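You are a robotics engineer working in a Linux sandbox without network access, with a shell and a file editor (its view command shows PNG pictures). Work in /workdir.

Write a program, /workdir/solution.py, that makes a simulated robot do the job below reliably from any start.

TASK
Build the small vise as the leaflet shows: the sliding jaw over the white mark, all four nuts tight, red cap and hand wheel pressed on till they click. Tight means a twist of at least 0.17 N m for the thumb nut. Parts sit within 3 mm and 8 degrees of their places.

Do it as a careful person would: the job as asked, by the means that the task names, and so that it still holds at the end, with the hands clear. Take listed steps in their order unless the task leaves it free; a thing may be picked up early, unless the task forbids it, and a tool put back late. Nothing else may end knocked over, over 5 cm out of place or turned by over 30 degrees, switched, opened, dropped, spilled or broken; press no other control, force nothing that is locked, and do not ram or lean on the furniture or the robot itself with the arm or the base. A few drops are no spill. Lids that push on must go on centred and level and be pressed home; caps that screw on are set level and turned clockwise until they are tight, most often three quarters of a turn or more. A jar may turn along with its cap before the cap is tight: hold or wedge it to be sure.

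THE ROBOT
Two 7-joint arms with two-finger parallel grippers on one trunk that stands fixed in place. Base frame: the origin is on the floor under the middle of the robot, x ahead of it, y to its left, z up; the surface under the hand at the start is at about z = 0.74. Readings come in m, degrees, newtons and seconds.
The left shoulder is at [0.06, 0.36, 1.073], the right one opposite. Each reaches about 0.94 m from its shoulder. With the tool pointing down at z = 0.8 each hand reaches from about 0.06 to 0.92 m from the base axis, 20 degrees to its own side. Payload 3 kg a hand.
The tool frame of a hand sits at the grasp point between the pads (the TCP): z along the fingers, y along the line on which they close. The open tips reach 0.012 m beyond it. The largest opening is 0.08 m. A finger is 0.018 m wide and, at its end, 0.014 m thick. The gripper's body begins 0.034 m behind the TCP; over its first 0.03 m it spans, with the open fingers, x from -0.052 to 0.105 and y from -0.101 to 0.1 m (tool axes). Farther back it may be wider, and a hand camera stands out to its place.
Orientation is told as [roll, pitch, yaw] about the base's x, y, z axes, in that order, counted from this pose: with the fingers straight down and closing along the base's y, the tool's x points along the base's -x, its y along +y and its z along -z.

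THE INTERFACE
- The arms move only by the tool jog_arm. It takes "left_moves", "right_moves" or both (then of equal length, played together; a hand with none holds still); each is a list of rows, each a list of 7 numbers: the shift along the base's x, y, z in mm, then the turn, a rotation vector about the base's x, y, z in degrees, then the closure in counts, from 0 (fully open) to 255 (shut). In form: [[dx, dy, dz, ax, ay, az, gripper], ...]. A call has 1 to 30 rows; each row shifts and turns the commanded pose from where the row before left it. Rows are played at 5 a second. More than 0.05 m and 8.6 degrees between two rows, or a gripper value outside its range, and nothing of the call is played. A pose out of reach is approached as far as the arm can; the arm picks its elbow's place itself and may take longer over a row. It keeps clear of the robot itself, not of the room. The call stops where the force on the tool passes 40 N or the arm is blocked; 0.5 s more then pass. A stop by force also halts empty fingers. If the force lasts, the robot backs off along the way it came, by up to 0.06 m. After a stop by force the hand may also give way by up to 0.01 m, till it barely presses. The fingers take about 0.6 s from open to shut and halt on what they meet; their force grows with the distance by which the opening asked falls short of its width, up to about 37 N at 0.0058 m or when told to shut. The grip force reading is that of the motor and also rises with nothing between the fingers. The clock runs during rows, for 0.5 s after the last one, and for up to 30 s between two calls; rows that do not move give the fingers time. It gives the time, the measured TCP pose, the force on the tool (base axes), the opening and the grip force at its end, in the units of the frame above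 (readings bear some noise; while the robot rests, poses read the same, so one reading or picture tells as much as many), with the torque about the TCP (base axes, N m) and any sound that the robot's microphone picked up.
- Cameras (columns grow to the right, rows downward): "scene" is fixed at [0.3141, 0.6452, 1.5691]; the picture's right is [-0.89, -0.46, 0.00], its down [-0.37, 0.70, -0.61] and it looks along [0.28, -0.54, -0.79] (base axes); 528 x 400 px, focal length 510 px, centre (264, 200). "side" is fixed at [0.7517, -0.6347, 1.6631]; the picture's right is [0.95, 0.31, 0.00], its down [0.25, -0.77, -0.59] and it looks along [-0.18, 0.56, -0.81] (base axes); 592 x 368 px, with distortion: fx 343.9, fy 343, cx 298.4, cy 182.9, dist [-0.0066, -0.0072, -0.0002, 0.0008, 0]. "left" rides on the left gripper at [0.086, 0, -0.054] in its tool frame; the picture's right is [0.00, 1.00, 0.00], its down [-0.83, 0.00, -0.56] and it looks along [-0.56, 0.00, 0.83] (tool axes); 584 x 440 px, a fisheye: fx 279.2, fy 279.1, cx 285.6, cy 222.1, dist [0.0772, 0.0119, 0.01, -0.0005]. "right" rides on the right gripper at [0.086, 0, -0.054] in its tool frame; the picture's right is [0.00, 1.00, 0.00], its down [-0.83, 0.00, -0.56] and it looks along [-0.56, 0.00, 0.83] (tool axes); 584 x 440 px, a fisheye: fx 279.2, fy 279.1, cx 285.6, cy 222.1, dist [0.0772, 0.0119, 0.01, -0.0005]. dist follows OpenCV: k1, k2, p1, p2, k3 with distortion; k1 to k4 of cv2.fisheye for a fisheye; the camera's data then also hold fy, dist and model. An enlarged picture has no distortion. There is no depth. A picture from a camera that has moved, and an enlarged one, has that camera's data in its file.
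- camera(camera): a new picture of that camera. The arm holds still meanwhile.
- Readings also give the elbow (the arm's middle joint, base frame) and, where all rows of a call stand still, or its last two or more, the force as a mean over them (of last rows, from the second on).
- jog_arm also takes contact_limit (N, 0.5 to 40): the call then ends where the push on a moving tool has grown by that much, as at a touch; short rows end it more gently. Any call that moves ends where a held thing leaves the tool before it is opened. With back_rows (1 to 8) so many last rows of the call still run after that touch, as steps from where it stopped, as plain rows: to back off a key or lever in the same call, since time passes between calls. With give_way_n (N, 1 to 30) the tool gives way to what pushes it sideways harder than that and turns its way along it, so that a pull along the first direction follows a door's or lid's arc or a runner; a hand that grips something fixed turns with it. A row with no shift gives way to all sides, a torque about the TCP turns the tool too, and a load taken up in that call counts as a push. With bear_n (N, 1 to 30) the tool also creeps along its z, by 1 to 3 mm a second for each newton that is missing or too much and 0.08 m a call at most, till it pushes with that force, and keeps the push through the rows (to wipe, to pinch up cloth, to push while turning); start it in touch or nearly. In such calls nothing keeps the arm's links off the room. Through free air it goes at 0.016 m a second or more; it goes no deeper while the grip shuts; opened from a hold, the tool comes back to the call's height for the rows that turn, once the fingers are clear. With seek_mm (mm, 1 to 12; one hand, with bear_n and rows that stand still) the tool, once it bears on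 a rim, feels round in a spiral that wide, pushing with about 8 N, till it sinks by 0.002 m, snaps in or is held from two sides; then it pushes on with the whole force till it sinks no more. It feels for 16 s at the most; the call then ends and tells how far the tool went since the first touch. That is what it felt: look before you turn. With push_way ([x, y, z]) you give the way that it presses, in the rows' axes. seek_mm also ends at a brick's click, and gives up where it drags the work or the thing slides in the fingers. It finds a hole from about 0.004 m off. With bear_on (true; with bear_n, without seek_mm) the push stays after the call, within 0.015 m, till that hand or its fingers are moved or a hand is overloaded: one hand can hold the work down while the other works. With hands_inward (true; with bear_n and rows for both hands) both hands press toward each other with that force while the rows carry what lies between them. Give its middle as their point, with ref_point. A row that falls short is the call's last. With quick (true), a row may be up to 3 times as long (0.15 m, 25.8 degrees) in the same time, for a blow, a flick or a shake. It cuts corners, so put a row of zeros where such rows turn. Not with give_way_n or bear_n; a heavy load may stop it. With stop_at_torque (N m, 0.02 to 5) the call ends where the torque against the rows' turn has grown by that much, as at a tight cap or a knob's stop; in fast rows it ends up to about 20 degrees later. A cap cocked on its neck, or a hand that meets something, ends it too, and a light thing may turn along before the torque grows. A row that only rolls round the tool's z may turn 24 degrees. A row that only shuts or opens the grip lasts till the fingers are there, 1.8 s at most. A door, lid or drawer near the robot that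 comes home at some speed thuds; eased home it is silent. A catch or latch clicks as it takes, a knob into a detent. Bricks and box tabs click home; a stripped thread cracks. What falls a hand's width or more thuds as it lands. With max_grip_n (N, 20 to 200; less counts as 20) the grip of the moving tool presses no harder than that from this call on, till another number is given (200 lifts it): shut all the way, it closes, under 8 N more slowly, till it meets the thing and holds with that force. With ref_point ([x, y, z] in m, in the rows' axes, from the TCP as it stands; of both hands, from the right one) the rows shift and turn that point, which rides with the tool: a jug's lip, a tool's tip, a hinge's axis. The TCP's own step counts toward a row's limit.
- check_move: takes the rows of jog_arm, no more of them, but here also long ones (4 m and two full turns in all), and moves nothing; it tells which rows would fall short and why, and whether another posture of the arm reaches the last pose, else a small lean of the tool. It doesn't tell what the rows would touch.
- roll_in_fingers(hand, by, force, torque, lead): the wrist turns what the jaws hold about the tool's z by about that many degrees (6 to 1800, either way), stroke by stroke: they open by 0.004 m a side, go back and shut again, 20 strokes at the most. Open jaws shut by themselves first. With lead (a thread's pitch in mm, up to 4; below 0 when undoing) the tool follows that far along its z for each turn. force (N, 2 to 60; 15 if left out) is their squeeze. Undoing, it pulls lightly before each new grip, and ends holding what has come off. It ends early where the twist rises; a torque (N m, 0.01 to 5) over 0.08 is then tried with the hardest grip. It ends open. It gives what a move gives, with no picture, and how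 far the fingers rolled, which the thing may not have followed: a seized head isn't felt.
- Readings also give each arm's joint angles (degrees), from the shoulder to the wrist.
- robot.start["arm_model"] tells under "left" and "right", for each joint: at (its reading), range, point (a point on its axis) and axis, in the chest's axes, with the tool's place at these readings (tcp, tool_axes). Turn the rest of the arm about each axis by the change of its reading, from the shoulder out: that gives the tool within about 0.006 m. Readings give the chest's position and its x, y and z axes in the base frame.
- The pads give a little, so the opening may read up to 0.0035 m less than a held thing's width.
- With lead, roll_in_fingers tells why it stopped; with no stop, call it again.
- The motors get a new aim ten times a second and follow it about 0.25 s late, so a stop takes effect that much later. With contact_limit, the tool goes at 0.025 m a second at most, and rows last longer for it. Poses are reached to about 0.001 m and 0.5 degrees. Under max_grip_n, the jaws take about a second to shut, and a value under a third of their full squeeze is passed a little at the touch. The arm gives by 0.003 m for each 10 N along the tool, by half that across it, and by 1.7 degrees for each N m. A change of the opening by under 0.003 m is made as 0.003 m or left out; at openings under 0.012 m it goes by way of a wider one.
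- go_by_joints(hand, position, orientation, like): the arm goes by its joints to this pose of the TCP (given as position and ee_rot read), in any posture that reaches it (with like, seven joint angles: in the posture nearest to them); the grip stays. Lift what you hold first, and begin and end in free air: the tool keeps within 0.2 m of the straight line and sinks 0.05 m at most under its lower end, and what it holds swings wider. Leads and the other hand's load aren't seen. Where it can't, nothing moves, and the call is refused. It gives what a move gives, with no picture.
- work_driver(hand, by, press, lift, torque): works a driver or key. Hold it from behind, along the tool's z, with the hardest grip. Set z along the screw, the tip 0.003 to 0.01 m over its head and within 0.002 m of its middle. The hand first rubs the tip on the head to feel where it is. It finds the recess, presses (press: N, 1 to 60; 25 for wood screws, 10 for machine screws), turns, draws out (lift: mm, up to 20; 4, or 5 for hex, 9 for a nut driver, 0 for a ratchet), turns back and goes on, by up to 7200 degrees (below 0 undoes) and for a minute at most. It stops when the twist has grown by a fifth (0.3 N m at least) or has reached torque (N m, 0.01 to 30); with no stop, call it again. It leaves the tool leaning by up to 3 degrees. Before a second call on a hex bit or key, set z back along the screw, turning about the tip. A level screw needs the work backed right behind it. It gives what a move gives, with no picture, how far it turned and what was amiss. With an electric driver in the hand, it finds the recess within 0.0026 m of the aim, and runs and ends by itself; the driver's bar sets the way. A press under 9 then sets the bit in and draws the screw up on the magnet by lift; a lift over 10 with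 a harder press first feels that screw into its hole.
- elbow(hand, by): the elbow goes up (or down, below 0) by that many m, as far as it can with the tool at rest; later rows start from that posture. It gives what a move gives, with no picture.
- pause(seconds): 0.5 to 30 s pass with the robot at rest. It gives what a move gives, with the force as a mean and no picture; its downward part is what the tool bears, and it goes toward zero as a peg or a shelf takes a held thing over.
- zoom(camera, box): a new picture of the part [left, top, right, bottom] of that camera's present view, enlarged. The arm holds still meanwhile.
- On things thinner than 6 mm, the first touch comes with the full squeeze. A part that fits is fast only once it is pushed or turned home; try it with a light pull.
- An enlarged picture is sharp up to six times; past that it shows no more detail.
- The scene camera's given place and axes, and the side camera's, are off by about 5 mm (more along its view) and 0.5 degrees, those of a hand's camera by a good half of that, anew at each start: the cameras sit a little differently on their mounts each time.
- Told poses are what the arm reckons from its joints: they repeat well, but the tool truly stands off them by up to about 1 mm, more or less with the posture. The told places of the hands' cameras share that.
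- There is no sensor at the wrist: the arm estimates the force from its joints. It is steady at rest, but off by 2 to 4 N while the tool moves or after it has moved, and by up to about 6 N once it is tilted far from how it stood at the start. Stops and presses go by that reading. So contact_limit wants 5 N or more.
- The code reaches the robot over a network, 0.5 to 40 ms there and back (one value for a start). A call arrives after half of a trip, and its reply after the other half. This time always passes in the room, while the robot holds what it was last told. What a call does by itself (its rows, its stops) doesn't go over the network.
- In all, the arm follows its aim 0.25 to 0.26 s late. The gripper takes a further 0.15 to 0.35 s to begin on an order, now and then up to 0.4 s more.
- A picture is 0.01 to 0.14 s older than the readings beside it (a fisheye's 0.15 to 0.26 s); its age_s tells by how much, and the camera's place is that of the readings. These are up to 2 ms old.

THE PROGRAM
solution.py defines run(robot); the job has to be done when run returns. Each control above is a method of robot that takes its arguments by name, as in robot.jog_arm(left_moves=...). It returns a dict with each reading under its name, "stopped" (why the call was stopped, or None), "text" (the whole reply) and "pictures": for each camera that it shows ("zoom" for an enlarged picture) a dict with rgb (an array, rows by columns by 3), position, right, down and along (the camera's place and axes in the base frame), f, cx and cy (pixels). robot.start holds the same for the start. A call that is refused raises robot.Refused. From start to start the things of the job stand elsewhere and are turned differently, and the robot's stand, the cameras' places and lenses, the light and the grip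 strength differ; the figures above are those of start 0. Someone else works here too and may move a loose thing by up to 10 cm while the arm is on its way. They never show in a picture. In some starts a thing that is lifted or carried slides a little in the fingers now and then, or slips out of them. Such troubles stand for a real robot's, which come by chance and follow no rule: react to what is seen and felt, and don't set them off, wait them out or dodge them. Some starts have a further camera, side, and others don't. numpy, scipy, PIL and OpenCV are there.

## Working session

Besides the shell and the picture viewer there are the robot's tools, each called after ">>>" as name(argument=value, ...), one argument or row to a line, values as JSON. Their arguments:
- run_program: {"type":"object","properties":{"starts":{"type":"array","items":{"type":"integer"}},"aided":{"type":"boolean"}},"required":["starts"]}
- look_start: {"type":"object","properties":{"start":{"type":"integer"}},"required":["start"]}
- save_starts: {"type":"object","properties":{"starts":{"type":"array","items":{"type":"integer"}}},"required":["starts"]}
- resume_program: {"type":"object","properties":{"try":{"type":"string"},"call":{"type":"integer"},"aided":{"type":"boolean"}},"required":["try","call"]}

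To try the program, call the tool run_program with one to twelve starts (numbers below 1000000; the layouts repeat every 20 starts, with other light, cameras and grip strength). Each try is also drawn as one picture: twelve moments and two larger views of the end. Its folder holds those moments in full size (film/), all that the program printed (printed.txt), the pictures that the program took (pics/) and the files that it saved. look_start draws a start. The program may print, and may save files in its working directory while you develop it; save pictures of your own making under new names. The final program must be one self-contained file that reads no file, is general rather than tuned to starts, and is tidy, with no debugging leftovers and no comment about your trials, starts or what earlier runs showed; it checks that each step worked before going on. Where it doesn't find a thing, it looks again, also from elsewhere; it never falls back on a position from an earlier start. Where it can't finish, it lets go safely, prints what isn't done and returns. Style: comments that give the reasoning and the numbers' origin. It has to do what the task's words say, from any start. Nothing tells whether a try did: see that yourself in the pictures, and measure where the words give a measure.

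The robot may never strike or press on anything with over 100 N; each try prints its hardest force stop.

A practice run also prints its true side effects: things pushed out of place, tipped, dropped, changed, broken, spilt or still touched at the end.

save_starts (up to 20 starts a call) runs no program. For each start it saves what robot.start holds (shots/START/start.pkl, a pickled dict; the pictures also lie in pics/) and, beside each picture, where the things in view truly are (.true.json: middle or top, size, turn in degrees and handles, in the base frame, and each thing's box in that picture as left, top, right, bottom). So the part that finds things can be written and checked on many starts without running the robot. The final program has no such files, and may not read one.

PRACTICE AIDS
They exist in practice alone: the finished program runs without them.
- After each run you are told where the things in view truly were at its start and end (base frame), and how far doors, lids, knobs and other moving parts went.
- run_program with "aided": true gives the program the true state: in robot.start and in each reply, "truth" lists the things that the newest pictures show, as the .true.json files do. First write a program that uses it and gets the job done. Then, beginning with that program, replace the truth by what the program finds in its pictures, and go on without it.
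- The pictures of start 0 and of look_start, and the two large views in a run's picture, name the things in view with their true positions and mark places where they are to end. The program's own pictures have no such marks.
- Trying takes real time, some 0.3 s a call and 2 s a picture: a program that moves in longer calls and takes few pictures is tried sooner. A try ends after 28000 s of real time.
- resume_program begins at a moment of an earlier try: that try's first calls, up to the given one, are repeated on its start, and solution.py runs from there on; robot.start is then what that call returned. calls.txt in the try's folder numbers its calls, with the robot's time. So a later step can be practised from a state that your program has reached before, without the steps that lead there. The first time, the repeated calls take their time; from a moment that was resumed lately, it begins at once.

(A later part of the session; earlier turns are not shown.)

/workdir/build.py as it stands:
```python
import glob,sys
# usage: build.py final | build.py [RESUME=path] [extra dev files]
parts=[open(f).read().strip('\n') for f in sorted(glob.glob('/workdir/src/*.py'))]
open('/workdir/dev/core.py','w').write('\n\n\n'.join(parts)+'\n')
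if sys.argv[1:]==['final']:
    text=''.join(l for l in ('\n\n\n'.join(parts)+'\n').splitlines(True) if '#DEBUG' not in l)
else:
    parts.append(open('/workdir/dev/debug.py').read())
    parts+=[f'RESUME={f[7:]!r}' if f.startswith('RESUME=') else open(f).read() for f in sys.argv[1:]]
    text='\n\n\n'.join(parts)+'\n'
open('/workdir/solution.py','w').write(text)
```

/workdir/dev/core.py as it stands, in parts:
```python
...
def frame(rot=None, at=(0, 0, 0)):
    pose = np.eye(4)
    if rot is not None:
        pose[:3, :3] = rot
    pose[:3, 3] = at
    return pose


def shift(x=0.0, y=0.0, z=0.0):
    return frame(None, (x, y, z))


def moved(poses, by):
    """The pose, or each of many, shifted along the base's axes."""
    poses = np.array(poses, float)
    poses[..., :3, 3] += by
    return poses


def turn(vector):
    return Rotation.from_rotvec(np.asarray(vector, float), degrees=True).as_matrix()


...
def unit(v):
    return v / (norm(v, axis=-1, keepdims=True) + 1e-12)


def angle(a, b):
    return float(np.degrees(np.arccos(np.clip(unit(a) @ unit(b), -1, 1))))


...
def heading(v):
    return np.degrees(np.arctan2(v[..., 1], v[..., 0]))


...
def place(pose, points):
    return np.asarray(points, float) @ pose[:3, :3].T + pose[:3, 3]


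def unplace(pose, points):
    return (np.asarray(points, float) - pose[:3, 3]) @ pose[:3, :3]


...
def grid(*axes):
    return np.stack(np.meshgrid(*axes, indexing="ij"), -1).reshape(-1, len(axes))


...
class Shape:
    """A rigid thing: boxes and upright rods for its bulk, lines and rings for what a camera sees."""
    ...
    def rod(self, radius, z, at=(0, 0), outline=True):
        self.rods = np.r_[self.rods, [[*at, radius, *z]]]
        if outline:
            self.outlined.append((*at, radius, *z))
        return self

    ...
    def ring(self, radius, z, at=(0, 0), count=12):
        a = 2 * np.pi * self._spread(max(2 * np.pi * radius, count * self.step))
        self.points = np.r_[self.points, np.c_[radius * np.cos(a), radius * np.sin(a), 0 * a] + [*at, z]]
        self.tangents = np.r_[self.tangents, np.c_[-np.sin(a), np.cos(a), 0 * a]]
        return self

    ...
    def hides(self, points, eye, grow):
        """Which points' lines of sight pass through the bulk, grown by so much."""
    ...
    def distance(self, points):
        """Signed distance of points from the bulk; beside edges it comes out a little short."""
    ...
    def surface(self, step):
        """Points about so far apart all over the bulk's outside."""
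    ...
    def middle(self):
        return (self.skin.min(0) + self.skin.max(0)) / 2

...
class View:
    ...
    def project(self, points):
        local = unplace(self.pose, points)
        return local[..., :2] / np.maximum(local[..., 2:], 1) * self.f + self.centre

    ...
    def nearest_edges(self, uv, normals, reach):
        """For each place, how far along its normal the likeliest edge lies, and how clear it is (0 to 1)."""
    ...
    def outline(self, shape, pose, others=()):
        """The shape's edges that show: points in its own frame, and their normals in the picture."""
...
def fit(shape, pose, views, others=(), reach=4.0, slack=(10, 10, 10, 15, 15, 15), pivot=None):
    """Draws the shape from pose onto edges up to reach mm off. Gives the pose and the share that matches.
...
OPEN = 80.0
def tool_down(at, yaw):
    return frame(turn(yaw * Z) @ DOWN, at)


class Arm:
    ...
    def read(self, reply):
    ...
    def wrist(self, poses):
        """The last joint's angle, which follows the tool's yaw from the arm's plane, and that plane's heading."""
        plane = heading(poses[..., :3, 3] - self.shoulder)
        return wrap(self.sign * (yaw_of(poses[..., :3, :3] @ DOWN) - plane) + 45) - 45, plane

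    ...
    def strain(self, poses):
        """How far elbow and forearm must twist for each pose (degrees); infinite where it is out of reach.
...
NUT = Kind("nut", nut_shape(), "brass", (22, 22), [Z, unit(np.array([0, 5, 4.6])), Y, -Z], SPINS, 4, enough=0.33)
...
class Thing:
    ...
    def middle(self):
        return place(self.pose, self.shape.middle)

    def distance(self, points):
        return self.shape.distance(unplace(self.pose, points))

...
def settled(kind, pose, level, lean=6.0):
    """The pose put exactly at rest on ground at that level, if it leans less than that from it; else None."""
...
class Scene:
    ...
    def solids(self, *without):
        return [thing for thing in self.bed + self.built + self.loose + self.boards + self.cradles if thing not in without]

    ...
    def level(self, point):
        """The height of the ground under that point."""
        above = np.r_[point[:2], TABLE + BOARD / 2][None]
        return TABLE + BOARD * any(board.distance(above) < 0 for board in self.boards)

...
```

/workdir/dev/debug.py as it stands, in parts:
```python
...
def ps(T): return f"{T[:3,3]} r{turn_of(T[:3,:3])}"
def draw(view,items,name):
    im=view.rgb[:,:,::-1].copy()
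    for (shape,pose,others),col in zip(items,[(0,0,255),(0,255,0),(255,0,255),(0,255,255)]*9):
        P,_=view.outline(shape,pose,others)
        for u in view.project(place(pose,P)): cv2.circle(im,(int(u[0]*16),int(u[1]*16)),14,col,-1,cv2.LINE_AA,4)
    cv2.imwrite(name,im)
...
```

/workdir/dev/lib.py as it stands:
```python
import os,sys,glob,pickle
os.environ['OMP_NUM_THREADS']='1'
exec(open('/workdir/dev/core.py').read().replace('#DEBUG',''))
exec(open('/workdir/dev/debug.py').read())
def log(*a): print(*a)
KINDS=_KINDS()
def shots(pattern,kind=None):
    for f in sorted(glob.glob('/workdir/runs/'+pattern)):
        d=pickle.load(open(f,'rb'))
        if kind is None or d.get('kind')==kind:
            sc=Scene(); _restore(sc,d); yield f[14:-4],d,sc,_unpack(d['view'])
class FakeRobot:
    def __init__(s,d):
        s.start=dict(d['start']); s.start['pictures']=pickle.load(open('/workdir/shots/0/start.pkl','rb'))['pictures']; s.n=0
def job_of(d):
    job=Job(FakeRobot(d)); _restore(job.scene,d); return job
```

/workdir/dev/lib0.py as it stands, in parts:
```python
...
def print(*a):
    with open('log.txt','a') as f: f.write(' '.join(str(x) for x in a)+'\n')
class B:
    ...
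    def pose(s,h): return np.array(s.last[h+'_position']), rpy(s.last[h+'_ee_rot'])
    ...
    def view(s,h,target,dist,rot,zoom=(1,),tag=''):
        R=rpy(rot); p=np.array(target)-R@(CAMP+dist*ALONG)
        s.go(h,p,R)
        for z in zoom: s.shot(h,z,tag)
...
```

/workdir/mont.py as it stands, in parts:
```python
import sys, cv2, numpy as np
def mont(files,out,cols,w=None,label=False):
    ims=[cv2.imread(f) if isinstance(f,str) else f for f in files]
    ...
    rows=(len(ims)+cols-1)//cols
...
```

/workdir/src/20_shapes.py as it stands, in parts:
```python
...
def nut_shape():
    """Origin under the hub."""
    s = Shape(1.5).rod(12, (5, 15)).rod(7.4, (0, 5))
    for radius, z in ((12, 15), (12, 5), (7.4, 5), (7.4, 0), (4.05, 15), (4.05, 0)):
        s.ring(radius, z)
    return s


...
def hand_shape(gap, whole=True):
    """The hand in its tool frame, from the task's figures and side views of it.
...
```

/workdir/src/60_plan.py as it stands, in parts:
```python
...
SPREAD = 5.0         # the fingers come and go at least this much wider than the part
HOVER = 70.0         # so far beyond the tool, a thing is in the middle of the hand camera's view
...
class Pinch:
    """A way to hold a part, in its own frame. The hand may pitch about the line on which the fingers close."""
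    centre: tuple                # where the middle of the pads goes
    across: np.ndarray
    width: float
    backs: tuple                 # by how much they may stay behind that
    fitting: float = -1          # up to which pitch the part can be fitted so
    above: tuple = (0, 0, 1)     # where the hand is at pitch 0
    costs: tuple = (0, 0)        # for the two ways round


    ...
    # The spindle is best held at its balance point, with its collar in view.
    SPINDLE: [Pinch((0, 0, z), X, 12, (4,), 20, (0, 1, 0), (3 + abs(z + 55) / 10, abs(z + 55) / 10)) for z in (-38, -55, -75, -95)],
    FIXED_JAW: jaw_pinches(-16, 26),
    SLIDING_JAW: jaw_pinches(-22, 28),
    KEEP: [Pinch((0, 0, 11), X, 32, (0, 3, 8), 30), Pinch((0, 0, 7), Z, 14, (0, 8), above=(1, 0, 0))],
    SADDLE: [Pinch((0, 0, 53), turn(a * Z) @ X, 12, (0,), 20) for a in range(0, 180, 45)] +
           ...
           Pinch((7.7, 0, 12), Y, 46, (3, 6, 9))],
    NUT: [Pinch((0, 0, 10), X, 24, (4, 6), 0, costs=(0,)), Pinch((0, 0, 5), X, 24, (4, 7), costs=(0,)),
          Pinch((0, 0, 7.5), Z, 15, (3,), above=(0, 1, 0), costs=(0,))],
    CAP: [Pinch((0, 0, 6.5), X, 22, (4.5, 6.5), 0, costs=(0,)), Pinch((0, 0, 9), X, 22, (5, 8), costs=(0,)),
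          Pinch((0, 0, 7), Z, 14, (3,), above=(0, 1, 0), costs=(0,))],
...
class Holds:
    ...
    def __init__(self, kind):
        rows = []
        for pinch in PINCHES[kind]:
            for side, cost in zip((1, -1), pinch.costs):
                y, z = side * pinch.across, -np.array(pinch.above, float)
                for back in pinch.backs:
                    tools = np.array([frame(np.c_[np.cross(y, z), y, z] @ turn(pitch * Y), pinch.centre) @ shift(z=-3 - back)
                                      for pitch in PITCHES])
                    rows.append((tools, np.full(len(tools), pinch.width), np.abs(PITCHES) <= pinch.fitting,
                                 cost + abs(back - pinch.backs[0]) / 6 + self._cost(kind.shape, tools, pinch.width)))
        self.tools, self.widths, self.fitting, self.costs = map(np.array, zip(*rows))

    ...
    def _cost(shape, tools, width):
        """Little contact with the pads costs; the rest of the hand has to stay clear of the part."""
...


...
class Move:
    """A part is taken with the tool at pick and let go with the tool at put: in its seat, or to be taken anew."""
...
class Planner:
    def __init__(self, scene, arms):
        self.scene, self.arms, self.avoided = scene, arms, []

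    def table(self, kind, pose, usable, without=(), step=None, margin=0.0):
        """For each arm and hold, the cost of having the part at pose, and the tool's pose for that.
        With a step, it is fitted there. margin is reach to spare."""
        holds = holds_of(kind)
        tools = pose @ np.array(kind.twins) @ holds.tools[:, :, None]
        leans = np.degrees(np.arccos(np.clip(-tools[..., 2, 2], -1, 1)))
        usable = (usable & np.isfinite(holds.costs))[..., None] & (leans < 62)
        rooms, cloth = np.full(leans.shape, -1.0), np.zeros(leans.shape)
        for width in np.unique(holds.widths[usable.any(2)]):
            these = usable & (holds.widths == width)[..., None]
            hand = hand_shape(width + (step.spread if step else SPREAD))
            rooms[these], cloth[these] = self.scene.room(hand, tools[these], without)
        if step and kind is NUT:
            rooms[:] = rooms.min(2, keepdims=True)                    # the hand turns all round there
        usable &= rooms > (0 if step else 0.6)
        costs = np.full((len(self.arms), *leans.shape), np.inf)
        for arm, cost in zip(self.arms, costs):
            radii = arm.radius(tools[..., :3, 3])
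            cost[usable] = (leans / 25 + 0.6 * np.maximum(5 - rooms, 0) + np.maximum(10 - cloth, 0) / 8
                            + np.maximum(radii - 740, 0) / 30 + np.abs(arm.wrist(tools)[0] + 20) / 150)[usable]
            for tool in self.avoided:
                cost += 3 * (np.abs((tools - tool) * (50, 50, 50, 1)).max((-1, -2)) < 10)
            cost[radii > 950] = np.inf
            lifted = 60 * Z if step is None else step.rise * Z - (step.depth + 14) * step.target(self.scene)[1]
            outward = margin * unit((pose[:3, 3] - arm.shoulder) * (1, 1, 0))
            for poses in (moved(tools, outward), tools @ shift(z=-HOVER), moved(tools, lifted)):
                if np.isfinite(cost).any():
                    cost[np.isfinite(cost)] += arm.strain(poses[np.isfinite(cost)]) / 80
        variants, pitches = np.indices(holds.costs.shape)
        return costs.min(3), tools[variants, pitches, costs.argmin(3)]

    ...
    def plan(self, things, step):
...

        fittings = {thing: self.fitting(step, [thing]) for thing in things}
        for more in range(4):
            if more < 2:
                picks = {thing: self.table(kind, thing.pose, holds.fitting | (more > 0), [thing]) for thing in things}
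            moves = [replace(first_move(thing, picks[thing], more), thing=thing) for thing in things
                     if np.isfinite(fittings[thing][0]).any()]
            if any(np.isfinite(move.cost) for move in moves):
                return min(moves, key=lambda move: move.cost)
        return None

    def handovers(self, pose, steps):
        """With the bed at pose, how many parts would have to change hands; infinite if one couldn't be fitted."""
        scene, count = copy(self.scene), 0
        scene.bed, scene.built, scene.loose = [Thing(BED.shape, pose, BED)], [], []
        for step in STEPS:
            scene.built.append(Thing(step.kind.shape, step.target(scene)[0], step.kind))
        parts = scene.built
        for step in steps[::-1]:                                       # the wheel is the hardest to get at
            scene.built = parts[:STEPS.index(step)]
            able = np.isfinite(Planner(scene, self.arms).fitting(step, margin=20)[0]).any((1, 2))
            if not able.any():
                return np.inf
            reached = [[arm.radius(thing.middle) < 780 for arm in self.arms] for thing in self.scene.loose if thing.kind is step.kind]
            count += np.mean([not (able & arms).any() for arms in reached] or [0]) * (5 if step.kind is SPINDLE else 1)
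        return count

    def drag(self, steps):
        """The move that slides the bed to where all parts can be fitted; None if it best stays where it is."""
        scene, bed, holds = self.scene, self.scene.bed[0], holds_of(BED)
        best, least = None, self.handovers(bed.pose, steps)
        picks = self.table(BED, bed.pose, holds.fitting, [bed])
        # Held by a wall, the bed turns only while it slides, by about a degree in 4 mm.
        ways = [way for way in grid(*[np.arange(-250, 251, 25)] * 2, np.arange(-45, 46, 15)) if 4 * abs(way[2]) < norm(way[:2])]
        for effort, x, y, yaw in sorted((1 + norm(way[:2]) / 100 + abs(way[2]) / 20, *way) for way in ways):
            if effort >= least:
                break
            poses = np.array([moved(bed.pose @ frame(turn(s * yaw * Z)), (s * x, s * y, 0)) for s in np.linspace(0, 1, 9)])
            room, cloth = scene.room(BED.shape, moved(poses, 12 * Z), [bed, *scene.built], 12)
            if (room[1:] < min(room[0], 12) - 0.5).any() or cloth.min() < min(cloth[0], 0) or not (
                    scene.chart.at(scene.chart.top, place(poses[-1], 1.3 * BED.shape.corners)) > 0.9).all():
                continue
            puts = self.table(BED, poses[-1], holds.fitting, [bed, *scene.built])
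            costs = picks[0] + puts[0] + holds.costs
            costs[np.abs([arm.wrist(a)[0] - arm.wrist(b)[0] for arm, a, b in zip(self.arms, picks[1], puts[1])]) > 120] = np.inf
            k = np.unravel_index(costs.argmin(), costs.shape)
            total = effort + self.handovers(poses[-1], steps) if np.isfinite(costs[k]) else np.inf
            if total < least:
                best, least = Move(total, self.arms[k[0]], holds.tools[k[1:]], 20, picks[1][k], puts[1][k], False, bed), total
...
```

View /workdir/pics/m.png

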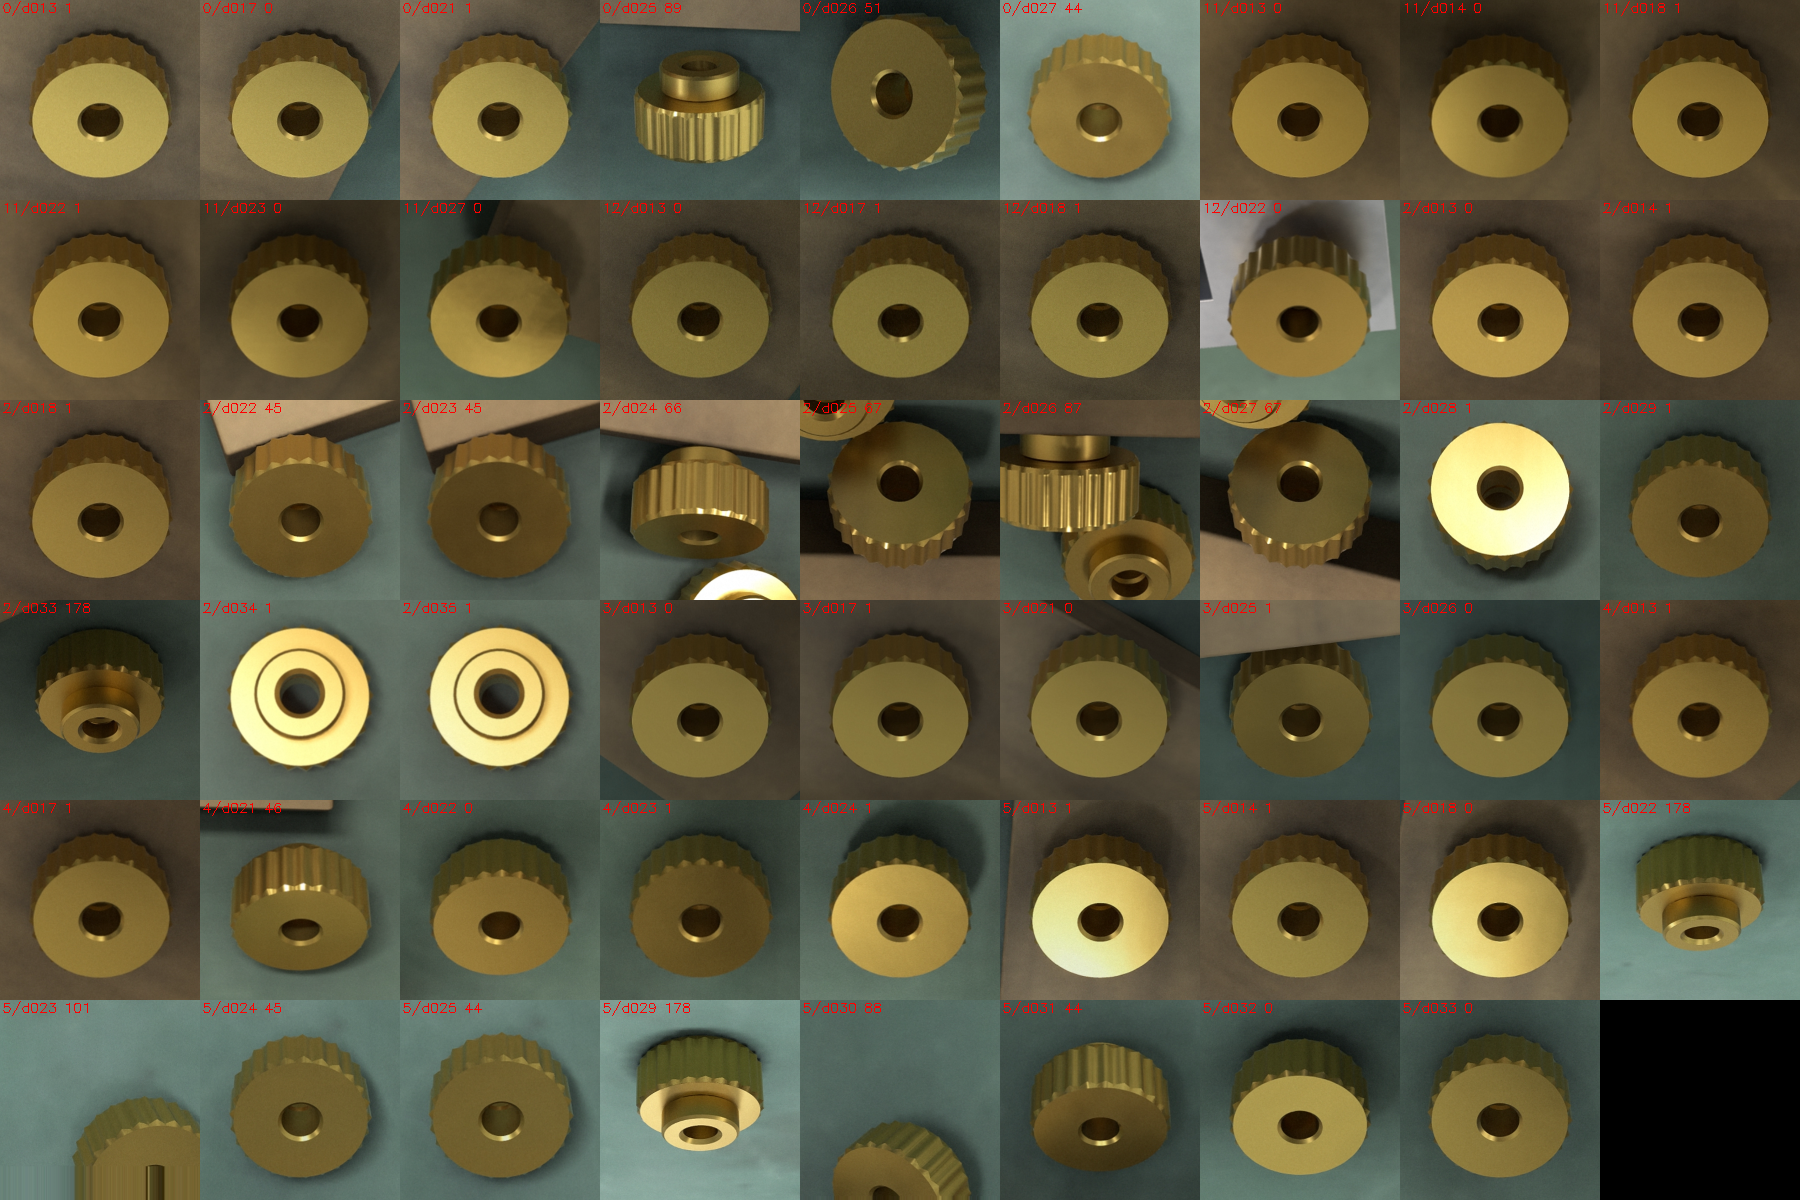

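```bash
cd /workdir && cat > dev/m21.py <<'EOF'
exec(open('/workdir/dev/lib.py').read())
data=[]
for name,d,sc,v in shots('020_start*/d*_inspect.pkl','nut'):
    if name[9:-8] in ('2/d034','2/d035','12/d022','5/d023','5/d030','0/d026'): continue
    p=d['poses'][0]; mid=place(p,NUT.shape.middle)
    # back along the ray to the ground
    lv=sc.level(mid); r=settled(NUT,moved(p,0),lv,12)
    if r is None: continue
    dz=place(r,NUT.shape.middle)[2]-mid[2]; ray=unit(mid-v.eye); r=moved(r,ray*dz/ray[2]*(1,1,0))
    data.append([name,v,r,round(angle(r[:3,2],Z))])
print(len(data),[x[3] for x in data])
def model(P):
    s=Shape(1.5).rod(P['rim'],(P['k0'],P['k1'])).rod(P['top'],(5,15),outline=False).rod(P['hub'],(P['h0'],5))
    for r,z in ((P['top'],15),(P['top'],5),(P['low'],P['k0']),(P['hub'],5),(P['hub0'],0),(P['hole'],15),(P['hole'],0)): s.ring(r,z)
    return s
P=dict(rim=12,k0=5.5,k1=14.5,top=11.5,low=11.8,hub=7.4,hub0=7.2,h0=.5,hole=4.05)
def refit():
    s=model(P); sh=[]
    for x in data:
        x[2],h=fit(s,x[2],[x[1]],(),1.5,(3,3,.2,.2,.2,3)); sh.append(h)
    return np.mean(sh)
def ringscan(z,rs,sel):
    out=[]
    for r in rs:
        s=Shape(1.0); b=model(P); s.rods=b.rods.copy(); s.rods[:,2]-=.5; s.ring(r,z); t=[]
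        for _,v,p,up in data:
            if sel(up):
                pts,n=v.outline(s,p)
                if len(pts): m,c=v.nearest_edges(v.project(place(p,pts)),n,2); t.append(c*np.exp(-.5*(m/.9)**2))
        out.append(np.concatenate(t).mean() if t else 0)
    return ' '.join(f'{r:.1f}:{o:.2f}' for r,o in zip(rs,out))
print(refit(),refit())
print('top',ringscan(15,np.arange(10.8,12.3,.1),lambda u:u<60))
print('hole',ringscan(15,np.arange(3.4,4.5,.1),lambda u:u<60))
for z in (14,14.4): print('bore',z,ringscan(z,np.arange(2.6,3.7,.1),lambda u:u<60))
for z in (5,5.5,6): print('low',z,ringscan(z,np.arange(11.0,12.5,.1),lambda u:u<60))
print('under',ringscan(5,np.arange(10.8,12.3,.1),lambda u:u>60))
print('hub5',ringscan(5,np.arange(6.6,7.9,.1),lambda u:u>60))
print('hub0',ringscan(0,np.arange(6.0,7.9,.1),lambda u:u>60))
print('hole0',ringscan(0,np.arange(3.4,4.7,.1),lambda u:u>60))
EOF
python dev/m21.py; grep -B3 "^TROUBLE nut the arm was" runs/020_start4/log.txt | cut -c1-520
```

```text
43 [0, 0, 0, 90, 47, 0, 0, 0, 0, 0, 0, 0, 0, 0, 0, 0, 0, 47, 47, 0, 0, 180, 0, 0, 0, 0, 0, 0, 0, 47, 0, 0, 0, 0, 0, 0, 180, 47, 47, 180, 47, 0, 0]
0.2568200278582767 0.259693951039559
top 10.8:0.00 10.9:0.00 11.0:0.00 11.1:0.00 11.2:0.01 11.3:0.04 11.4:0.15 11.5:0.25 11.6:0.24 11.7:0.20 11.8:0.19 11.9:0.21 12.0:0.24 12.1:0.29 12.2:0.29
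hole 3.4:0.48 3.5:0.33 3.6:0.29 3.7:0.31 3.8:0.26 3.9:0.22 4.0:0.22 4.1:0.23 4.2:0.23 4.3:0.23 4.4:0.17
bore 14 2.6:0.00 2.7:0.00 2.8:0.00 2.9:0.00 3.0:0.00 3.1:0.00 3.2:0.00 3.3:0.00 3.4:0.00 3.5:0.00 3.6:0.00
bore 14.4 2.6:0.00 2.7:0.00 2.8:0.00 2.9:0.00 3.0:0.00 3.1:0.00 3.2:0.00 3.3:0.00 3.4:0.00 3.5:0.00 3.6:0.00
low 5 11.0:0.03 11.1:0.03 11.2:0.05 11.3:0.08 11.4:0.14 11.5:0.26 11.6:0.27 11.7:0.19 11.8:0.14 11.9:0.12 12.0:0.13 12.1:0.14 12.2:0.14 12.3:0.15 12.4:0.14
low 5.5 11.0:0.00 11.1:0.00 11.2:0.02 11.3:0.04 11.4:0.05 11.5:0.06 11.6:0.11 11.7:0.24 11.8:0.30 11.9:0.21 12.0:0.15 12.1:0.15 12.2:0.16 12.3:0.16 12.4:0.15
low 6 11.0:0.00 11.1:0.00 11.2:0.00 11.3:0.03 11.4:0.03 11.5:0.04 11.6:0.06 11.7:0.07 11.8:0.10 11.9:0.19 12.0:0.28 12.1:0.24 12.2:0.20 12.3:0.19 12.4:0.19
under 10.8:0.01 10.9:0.01 11.0:0.01 11.1:0.01 11.2:0.01 11.3:0.04 11.4:0.11 11.5:0.25 11.6:0.41 11.7:0.46 11.8:0.42 11.9:0.36 12.0:0.33 12.1:0.24 12.2:0.14
hub5 6.6:0.32 6.7:0.31 6.8:0.33 6.9:0.33 7.0:0.34 7.1:0.34 7.2:0.38 7.3:0.41 7.4:0.40 7.5:0.31 7.6:0.23 7.7:0.16 7.8:0.11 7.9:0.07
hub0 6.0:0.00 6.1:0.01 6.2:0.01 6.3:0.01 6.4:0.02 6.5:0.05 6.6:0.09 6.7:0.19 6.8:0.33 6.9:0.44 7.0:0.48 7.1:0.52 7.2:0.54 7.3:0.45 7.4:0.29 7.5:0.17 7.6:0.10 7.7:0.07 7.8:0.08 7.9:0.12
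hole0 3.4:0.03 3.5:0.03 3.6:0.06 3.7:0.09 3.8:0.13 3.9:0.26 4.0:0.39 4.1:0.48 4.2:0.44 4.3:0.40 4.4:0.33 4.5:0.20 4.6:0.10 4.7:0.04
SURVEY bed[470 -30 780]/0/0.71 fittings board[ 473 -291  748]/0/0.87 jaw board[467 267 749]/0/0.81 cap[ 576 -258  765]/1/0.79 sliding jaw[387 264 772]/0/0.78 face[487 241 769]/0/0.67 face[507 370 768]/2/0.66 saddle[478 297 790]/0/0.65 nut[ 334 -322  753]/91/0.46 wheel[ 554 -330  775]/90/0.57
 move left nut REGRASP cost 9.8 w 24 hold [ 0.   -7.79 14.5 ] pick [ 327.28 -322.26  760.27] 31 put [350.09 -60.09 761.  ] 13
   # 327 jog_arm left hand out of reach, approached as far as the arm can: row 4 (row 4: the arm would meet the other arm; short by 0.012 m and 0.0 degrees) [-63.6, -39.3, 132.4, 114.3, 2.6, 33.0, 79.5] [-31.5, -28.7, 6.8, 142.9, 3.6, 65.7, -27.0]
TROUBLE nut the arm was stopped on its way call 327
--
SURVEY bed[470 -30 780]/0/0.71 fittings board[ 472 -291  749]/0/0.86 jaw board[467 267 749]/0/0.81 cap[ 577 -258  765]/1/0.81 sliding jaw[387 264 772]/0/0.77 face[487 241 769]/0/0.68 face[507 370 768]/2/0.67 saddle[478 297 790]/0/0.64 nut[ 334 -322  752]/91/0.47 wheel[ 554 -330  775]/91/0.56
 move left nut REGRASP cost 10.0 w 24 hold [ 0.   -7.79 14.5 ] pick [ 327.11 -322.41  759.96] 31 put [350.09 -60.09 761.  ] 13
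   # 383 jog_arm left hand out of reach, approached as far as the arm can: row 4 (row 4: the arm would meet the other arm; short by 0.02 m and 1.0 degrees) [-59.5, -40.8, 128.4, 115.8, 7.2, 32.8, 76.5] [-40.3, -29.5, 14.6, 142.8, 7.9, 65.9, -30.8]
TROUBLE nut the arm was stopped on its way call 383
```

```bash
cd /workdir && cat >> dev/m21.py <<'EOF'
for k in (0,1,4,21):
    _,v,p,up=data[k]; print(data[k][0],fit(model(P),p,[v],(),1.5,(3,3,.2,.2,.2,3))[1],ps(p)); draw(v,[(model(P),p,())],f'/workdir/pics/t{k}.jpg')
EOF
python dev/m21.py | tail -4; python mont.py pics/m.png 4 450 pics/t{0,1,4,21}.jpg
```

```text
020_start0/d013_inspect 0.30138134654696946 [ 552.09 -316.92  756.03] r[  0.02   0.03 108.2 ]
020_start0/d017_inspect 0.25455554197172997 [ 488.49 -283.22  756.02] r[-0.   -0.   56.62]
020_start0/d027_inspect 0.22540617463605633 [ 437.   -141.32  745.46] r[ 44.62 -19.44 -44.29]
020_start2/d033_inspect 0.2785930919043646 [ 642.06 -157.18  755.08] r[-176.7    34.14    0.03]
```

View /workdir/pics/m.png

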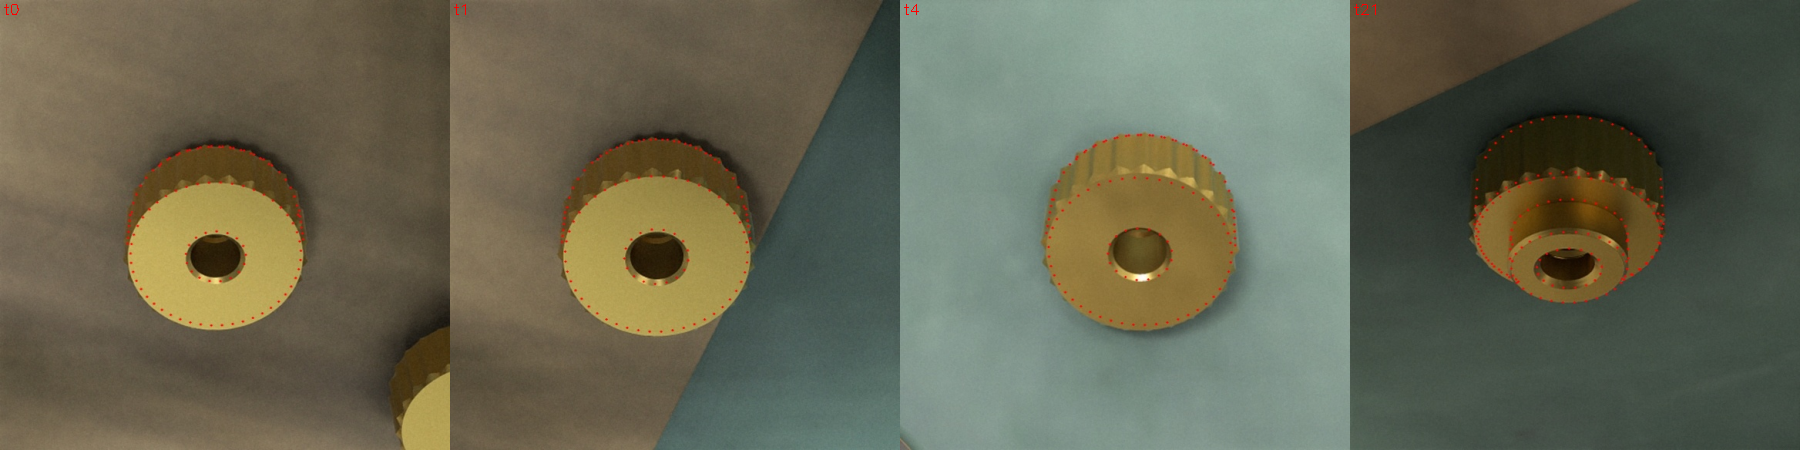

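```bash
cd /workdir && python - <<'EOF'
s=open('dev/m21.py').read().split("def model")[0]
s+='''
def model(P):
    s=Shape(1.5).rod(P['rim'],(5,15)).rod(P['hub'],(0,5))
    s.rods[0,2]=P['top']; s.rods[1,2]=min(P['hub'],P['hub0']+.2)
    for r,z in ((P['top'],P['h']),(P['low'],5),(P['hub'],5),(P['hub0'],0),(P['hole'],P['h']),(P['hole'],0)): s.ring(r,z)
    return s
P=dict(rim=12.,top=11.8,low=11.8,hub=7.4,hub0=7.2,hole=4.05,h=15)
data=[x for k,x in enumerate(data) if x[3] or k%3==0]
def score(P,keep=False):
    s=model(P); sh=[]
    for x in data:
        p,h=fit(s,x[2],[x[1]],(),1.0,(3,3,.3,.2,.2,3)); sh.append(h)
        if keep: x[2]=moved(p,(x[2][2,3]-p[2,3])*Z)
    return np.mean(sh)
score(P,True); best=score(P,True); print(best)
for st_ in (.2,.1):
  for k in P:
    for sg in (1,-1):
        while True:
            Q=dict(P); Q[k]+=sg*st_; v=score(Q)
            if v>best+.001: P,best=Q,v
            else: break
  print(best,P)
s=model(P)
print([round(float((fit(s,x[2],[x[1]],(),2,(5,5,5,3,3,3))[0]-x[2])[2,3]),1) for x in data])
print([round(fit(s,x[2],[x[1]],(),2,(5,5,5,3,3,3))[1],2) for x in data]); print([x[3] for x in data])
'''
open('dev/m22.py','w').write(s)
EOF
time python dev/m22.py
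```

```text
43 [0, 0, 0, 90, 47, 0, 0, 0, 0, 0, 0, 0, 0, 0, 0, 0, 0, 47, 47, 0, 0, 180, 0, 0, 0, 0, 0, 0, 0, 47, 0, 0, 0, 0, 0, 0, 180, 47, 47, 180, 47, 0, 0]
0.4716203406009554
0.5520256577546817 {'rim': 12.399999999999999, 'top': 11.8, 'low': 11.8, 'hub': 7.4, 'hub0': 7.0, 'hole': 4.05, 'h': 15.2}
0.5554030671140892 {'rim': 12.399999999999999, 'top': 11.8, 'low': 11.8, 'hub': 7.5, 'hub0': 7.0, 'hole': 4.05, 'h': 15.2}
[0.3, 0.2, -1.5, 0.2, 0.4, 0.7, 0.0, 0.4, -0.5, 0.1, -0.2, -0.2, -0.8, 0.1, 0.0, 0.3, -0.7, -0.6, 0.4, -0.5, -0.2]
[0.73, 0.52, 0.64, 0.66, 0.69, 0.69, 0.7, 0.56, 0.6, 0.6, 0.67, 0.63, 0.65, 0.7, 0.71, 0.58, 0.57, 0.59, 0.68, 0.67, 0.66]
[0, 90, 47, 0, 0, 0, 0, 47, 47, 180, 0, 0, 47, 0, 0, 180, 47, 47, 180, 47, 0]
real	0m7.977s
user	0m7.610s
sys	0m0.296s
```

```bash
cd /workdir && grep -h -B2 -A1 "untwist" runs/020_start*/log.txt | grep -v "^left_el\|^right_el\|^--" | cut -c1-330 | head -40; grep -h -B1 -A1 "heard: snap" runs/020_start*/log.txt | grep press | cut -c1-150
```

```text
STEP 2 keep call 116 real 324 sim 155
 move right keep final cost 1.0 w 32 hold [ 0.  0. 17.] pick [361.99 200.16 774.06] 1 put [580.64   6.14 798.86] 0
  untwist True : [-144.9, 46.2, 131.1, 140.7, -34.0, 76.3, 5.5]
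   settled True [362.69 200.25 755.79] r[  0.07   0.   -17.8 ]
 move right keep final cost 1.5 w 32 hold [ 0.  0. 17.] pick [362.69 200.23 772.79] 0 put [580.64   6.14 798.86] 0
  untwist False : [-23.4, -28.6, -0.4, 142.9, -0.2, 65.6, -23.8]
   settled True [ 440.9  -237.94  755.84] r[  0.03   0.1  128.98]
 move left nut final cost 0.9 w 24 hold [ 0.  0. 17.] pick [ 440.91 -237.92  772.84] 0 put [569.04 -18.66 819.03] 0
  untwist False : [-24.9, -28.4, 0.7, 142.7, 0.5, 65.9, -24.7]
   settled True [ 451.06 -215.26  745.46] r[ 33.52 -42.34 -96.65]
 move left nut final cost 9.4 w 24 hold [ 0.  0. 17.] pick [ 438.89 -212.39  756.98] 47 put [725.45 -69.07 819.5 ] 0
  untwist False : [-24.9, -28.6, 0.8, 143.0, 0.4, 65.3, -24.2]
   settled True [349.7  -40.59 739.82] r[  0.03   0.13 176.92]
 move left nut final cost 0.6 w 24 hold [ 0.  0. 17.] pick [349.7  -40.57 756.82] 0 put [ 458.54 -118.23  819.44] 0
  untwist False : [-24.9, -28.4, 1.0, 142.7, 0.1, 65.8, -23.9]
     pic 21
STEP 5 nut call 284 real 1040 sim 796
  untwist False : [-25.1, -28.4, 1.2, 142.4, 0.3, 66.2, -24.0]
  press n 444 pos [647.2  -8.6 829.5] off [ 0.5  0.3 -0.3] [ 0.17 -0.26  0.  ] F [-2.7 -0.9 15.9] T [-0.09  0.1  -0.1 ] gap 20.5
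  press n 446 pos [646.8  -8.6 828.3] off [ 0.1  0.3 -1.5] [ 0.17 -0.26 -0.1 ] F [-4.6 -0.8 18.8] T [-0.17  0.14 -0.11] gap 20.5
  press n 546 pos [557.7  63.6 777.1] off [ 0.2 -0.4 -0.3] [ 0.  -0.   0.2] F [-16.    9.2   3.7] T [ 0.03  0.08 -0.08] gap 52.6
  press n 548 pos [558.2  62.7 777.5] off [ 0.7 -1.3  0.1] [ 0.08 -0.06  0.5 ] F [-17.   10.4   4.1] T [-0.04  0.13 -0.16] gap 52.6
  press n 386 pos [527.8  31.7 830.1] off [ 0.5 -0.6 -0.2] [-0.25 -0.17 -0.  ] F [-1.7  0.7 14.1] T [-0.02  0.07 -0.26] gap 20.6
  press n 388 pos [527.8  31.9 829. ] off [ 0.5 -0.4 -1.3] [-0.19 -0.25 -0.  ] F [-2.2  0.7 15.9] T [-0.08  0.08 -0.31] gap 20.6
  press n 485 pos [628.7 -18.8 778.2] off [-0.6  0.  -0.2] [-0.04 -0.09 -0.  ] F [18.  -4.3 -3.2] T [ 0.01  0.19 -0.02] gap 52.8
  press n 487 pos [628.2 -18.4 778.4] off [-1.1  0.4  0. ] [-0.04 -0.09 -0.1 ] F [21.2 -3.7 -5.9] T [ 0.11  0.12 -0.12] gap 52.8
  press n 675 pos [477.2  74.8 829.5] off [ 1.4  0.9 -0.5] [ 0.25 -0.2   0.  ] F [-2.8 -3.2 20.3] T [-0.11  0.3  -0.02] gap 20.8
  press n 677 pos [477.3  75.  828.3] off [ 1.5  1.1 -1.7] [ 0.19 -0.07  0.4 ] F [-3.9 -4.4 23.7] T [-0.09  0.2  -0.03] gap 20.8
  press n 775 pos [580.2 121.5 794.5] off [-2.7 -1.8  2.1] [ 0.34 -0.51 -0.11] F [15.  10.2 -2.2] T [-0.27  0.    0.04] gap 50.9
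  press n 777 pos [577.5 120.2 795.3] off [-5.4 -3.1  2.9] [ 0.43 -0.47 -0.12] F [15.9  9.3  0.7] T [-0.07  0.19  0.06] gap 50.6
```

```bash
cd /workdir && cp -r src dev/src_020 && python - <<'EOF'
import re
def sub(path, old, new, count=1):
    s=open(path).read(); assert s.count(old)>=1,(path,old); open(path,'w').write(s.replace(old,new,count))
sub('src/20_shapes.py','''    s = Shape(1.5).rod(12, (5, 15)).rod(7.4, (0, 5))
    for radius, z in ((12, 15), (12, 5), (7.4, 5), (7.4, 0), (4.05, 15), (4.05, 0)):''','''    s = Shape(1.5).rod(11.8, (5, 15), outline=False).rod(7.3, (0, 5))
    s.outlined.append((0, 0, 12.4, 5, 15))                    # the knurl's ridges stand out
    for radius, z in ((11.8, 15.2), (11.8, 5), (7.5, 5), (7, 0), (4.05, 15.2), (4.05, 0)):''')
P='src/60_plan.py'
sub(P,'''Pinch((0, 0, z), X, 12, (4,), 20,''','''Pinch((0, 0, z), X, 12, (0,), 20,''')
sub(P,'''KEEP: [Pinch((0, 0, 11), X, 32, (0, 3, 8), 30)''','''KEEP: [Pinch((0, 0, 10.5), X, 32, (0, 3, 8), 30)''')
sub(P,'''Pinch((0, 0, 10), X, 24, (4, 6), 0, costs=(0,)), Pinch((0, 0, 5), X, 24, (4, 7), costs=(0,)),''','''Pinch((0, 0, 10), X, 24, (0.6, 3, 6), 0, costs=(0,)), Pinch((0, 0, 5), X, 24, (1, 4, 7), costs=(0,)),''')
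sub(P,'''Pinch((0, 0, 6.5), X, 22, (4.5, 6.5), 0, costs=(0,))''','''Pinch((0, 0, 6.5), X, 22, (5, 6.5), 0, costs=(0,))''')
sub(P,'''                                 cost + abs(back - pinch.backs[0]) / 6 + self._cost(kind.shape, tools, pinch.width)))''',
'''                                 cost + abs(back - pinch.backs[0]) / 3 + self._cost(kind.shape, tools, pinch.width)))''')
sub(P,'''    backs: tuple                 # by how much they may stay behind that''','''    backs: tuple                 # by how much they may stay behind that; the deepest grip is the safest''')
sub(P,'''        self.scene, self.arms, self.avoided = scene, arms, []
''','''        self.scene, self.arms = scene, arms
        self.avoided, self.barred = [], []                             # tool poses that failed; places an arm didn't reach

    def effort(self, arm, tools):
        """What speaks against these poses of an arm's tool: its lean, a stretched or crossed arm, a turned wrist."""
        wrists, planes = arm.wrist(tools)
        radii = arm.radius(tools[..., :3, 3])
        costs = (np.degrees(np.arccos(np.clip(-tools[..., 2, 2], -1, 1))) / 25 + np.maximum(radii - 740, 0) / 30
                 + np.maximum(-arm.sign * planes - 45, 0) / 8 + np.abs(wrists + 20) / 150)
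        for tool in self.avoided:
            costs += 3 * (np.abs((tools - tool) * (50, 50, 50, 1)).max((-1, -2)) < 10)
        for who, at in self.barred:
            costs[(who is arm) & (norm(tools[..., :2, 3] - at[:2], axis=-1) < 50)] = np.inf
        return np.where(radii < 950, costs, np.inf)

    def crowding(self, opening, tools, without, least):
        """What it costs that things are near the hand; infinite with less room than least."""
        room, cloth = self.scene.room(hand_shape(opening), tools, without, least + 0.1)
        costs = np.where(room > least, np.maximum(10 - cloth, 0) / 8, np.inf)
        # The ground's height is well known, so the tips may come near it: the room is judged a little higher.
        if (room > least).any():
            costs[room > least] += 0.6 * (5 - self.scene.room(hand_shape(opening), moved(tools[room > least], 3.5 * Z), without)[0])
        return costs
''')
s=open(P).read()
a=s.index("        leans = np.degrees(np.arccos(np.clip(-tools[..., 2, 2], -1, 1)))\n        usable")
b=s.index("            lifted = 60 * Z if step")
s=s[:a]+'''        usable = (usable & np.isfinite(holds.costs))[..., None] & (tools[..., 2, 2] < -0.47)    # leaning 62 degrees at most
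        crowding = np.full(usable.shape, np.inf)
        for width in np.unique(holds.widths[usable.any(2)]):
            these = usable & (holds.widths == width)[..., None]
            crowding[these] = self.crowding(width + (step.spread if step else SPREAD), tools[these], without, 0 if step else 0.6)
        if step and kind is NUT:
            crowding[:] = crowding.max(2, keepdims=True)              # the hand turns all round there
        costs = np.array([crowding + self.effort(arm, tools) for arm in self.arms])
        for arm, cost in zip(self.arms, costs):
'''+s[b:]
s=s.replace('''                return min(moves, key=lambda move: move.cost)
        return None
''','''                return min(moves, key=lambda move: move.cost)
        return None

    def grab(self, thing):
        """A move that brings a cramped part into the open, held wherever the fingers have room; else None."""
        skin, rows = place(thing.pose, thing.shape.surface(2)), []
        square = heading(min(thing.pose[:3, :3].T, key=lambda axis: abs(axis[2])))
        for yaw, pitch in grid(square + np.arange(0, 360, 15), (0, -25, 25)):
            tool = tool_down(thing.middle, yaw) @ frame(turn(pitch * Y))
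            points = unplace(tool, skin)
            for x, z in grid(np.linspace(-0.9, 0.9, 9) * thing.shape.radius, np.arange(points[:, 2].min() - 7, 6, 3)):
                local = points - (x, 0, z)
                between = local[(np.abs(local[:, 0]) < 10.5) & (local[:, 2] < 12)]
                padded = between[(np.abs(between[:, 0]) < 7.5) & (np.abs(between[:, 2] - 2.5) < 7.5)]
                if len(padded) < 5 or between[:, 2].min() < -30:
                    continue
                # The pads have to meet it first, at places that lie about opposite each other.
                low, high = between[:, 1].min(), between[:, 1].max()
                a, b = padded[padded[:, 1] < low + 0.5, ::2], padded[padded[:, 1] > high - 0.5, ::2]
                if len(a) and len(b) and 8 < high - low < OPEN - SPREAD:
                    skew = norm(np.maximum(np.maximum(a.min(0) - b.max(0), b.min(0) - a.max(0)), 0)) / (high - low)
                    if skew < 0.5:
                        rows.append((8 * skew + (abs(x) + abs(z)) / 5, np.ceil(high - low), tool @ shift(x, (low + high) / 2, z)))
        costs, widths, tools = map(np.array, zip(*rows))
        for width in np.unique(widths):
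            costs[widths == width] += self.crowding(width + SPREAD, tools[widths == width], [thing], 0.6)
        moves = [Move(cost, arm, inv(thing.pose) @ tool, width, tool, None, False, thing) for arm in self.arms
                 for cost, width, tool in zip(costs + self.effort(arm, tools), widths, tools) if np.isfinite(cost)]
        spots = self.spots(thing)
        for move in sorted(moves, key=lambda move: move.cost)[:100]:
            for at in spots:
                move.put = moved(move.pick, at - np.r_[thing.middle[:2], skin[:, 2].min()])
                if np.isfinite(move.arm.strain([move.pick, move.pick @ shift(z=-HOVER), move.put])).all():
                    return move
        return None

    def viewpoint(self, arm, thing, yaw, views):
        """A pose over the part, about at that yaw, from which it shows well and otherwise than in the views so far."""
        outward = unit((thing.middle - arm.shoulder) * (1, 1, 0))
        tries = grid((0, -60, 60, -120), np.arange(-180, 180, 30), (0, 50))
        tools = np.array([tool_down(thing.middle + by * outward + (HOVER + 10 + up) * Z, yaw + a) for by, a, up in tries])
        costs = np.abs(tries) @ (1 / 40, 1 / 180, 1 / 40) + self.effort(arm, tools) + arm.strain(tools) / 80
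        costs[self.scene.room(hand_shape(OPEN), tools, (), 15)[0] < 15] = np.inf
        skin, near = thing.skin()[::10], [other for other in self.scene.solids(thing) if other.distance(thing.middle[None]) < 80]
        for k in np.flatnonzero(np.isfinite(costs)):
            eye = place(tools[k], arm.camera[:3, 3])
            hidden = [other.shape.hides(unplace(other.pose, skin), unplace(other.pose, eye), -1.0) for other in near]
            costs[k] += 5 * np.mean(np.any([*hidden, hand_shape(OPEN, False).hides(unplace(tools[k], skin), arm.camera[:3, 3], 0)], 0))
            costs[k] += max(25 - angle(eye - thing.middle, Z), 0) / 5   # from straight above, its sides don't show
            costs[k] += sum(max(40 - angle(eye - thing.middle, view.eye - thing.middle), 0) / 5 for view in views)
        return tools[costs.argmin()] if np.isfinite(costs.min()) else None
''')
open(P,'w').write(s)
EOF
cat dev/c11.py; python build.py
```

```text
from data import *
import time
for s in map(int,sys.argv[1:]):
    sc,arms=scene_of(s); pl=Planner(sc,arms); t0=time.time(); out=[]
    h=pl.handovers(sc.bed[0].pose,STEPS); m=pl.drag(STEPS)
    if m:
        new=m.put@inv(m.hold); out.append(f"h{h:.1f} drag {m.arm.side[0]} {new[:2,3]-sc.bed[0].pose[:2,3]} {yaw_of(new@inv(sc.bed[0].pose)):.0f} c{m.cost:.1f}"); sc.move_vise(new)
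    else: out.append(f'h{h:.1f}')
    out.append(f'{time.time()-t0:.0f}s')
    for st in STEPS:
        txt=st.kind.name[:4]
        for k in range(5):
            t1=time.time(); m=pl.plan([x for x in sc.loose if x.kind is st.kind],st)
            if m is None: txt+=' NONE'; break
            txt+=f" {m.arm.side[0]}{m.cost:.0f}"+(f"[{time.time()-t1:.0f}s]" if time.time()-t1>4 else '')
            if m.final: break
            p=m.put@inv(m.hold); p=unspun(st.kind,p)
            up=min(st.kind.ups,key=lambda u:min(angle((p@w)[:3,:3]@u,Z) for w in st.kind.twins)); w=min(st.kind.twins,key=lambda w:angle((p@w)[:3,:3]@up,Z)); p=p@w
            mid=place(p,st.kind.shape.middle); txt+=f"({angle(m.pick[:3,2],-Z):.0f}>{angle(m.put[:3,2],-Z):.0f} t{angle(p[:3,:3]@up,Z):.0f})"
            m.thing.pose=st.kind.resting(up,yaw_of(p[:3,:3]@swing(up,Z).T),np.r_[mid[:2],sc.level(mid)])
        x=m.thing if m else [x for x in sc.loose if x.kind is st.kind][0]
        sc.loose.remove(x); x.pose=st.target(sc)[0]; sc.built.append(x); out.append(txt)
    print(s,f'{time.time()-t0:.0f}s',' | '.join(out),flush=True)
```

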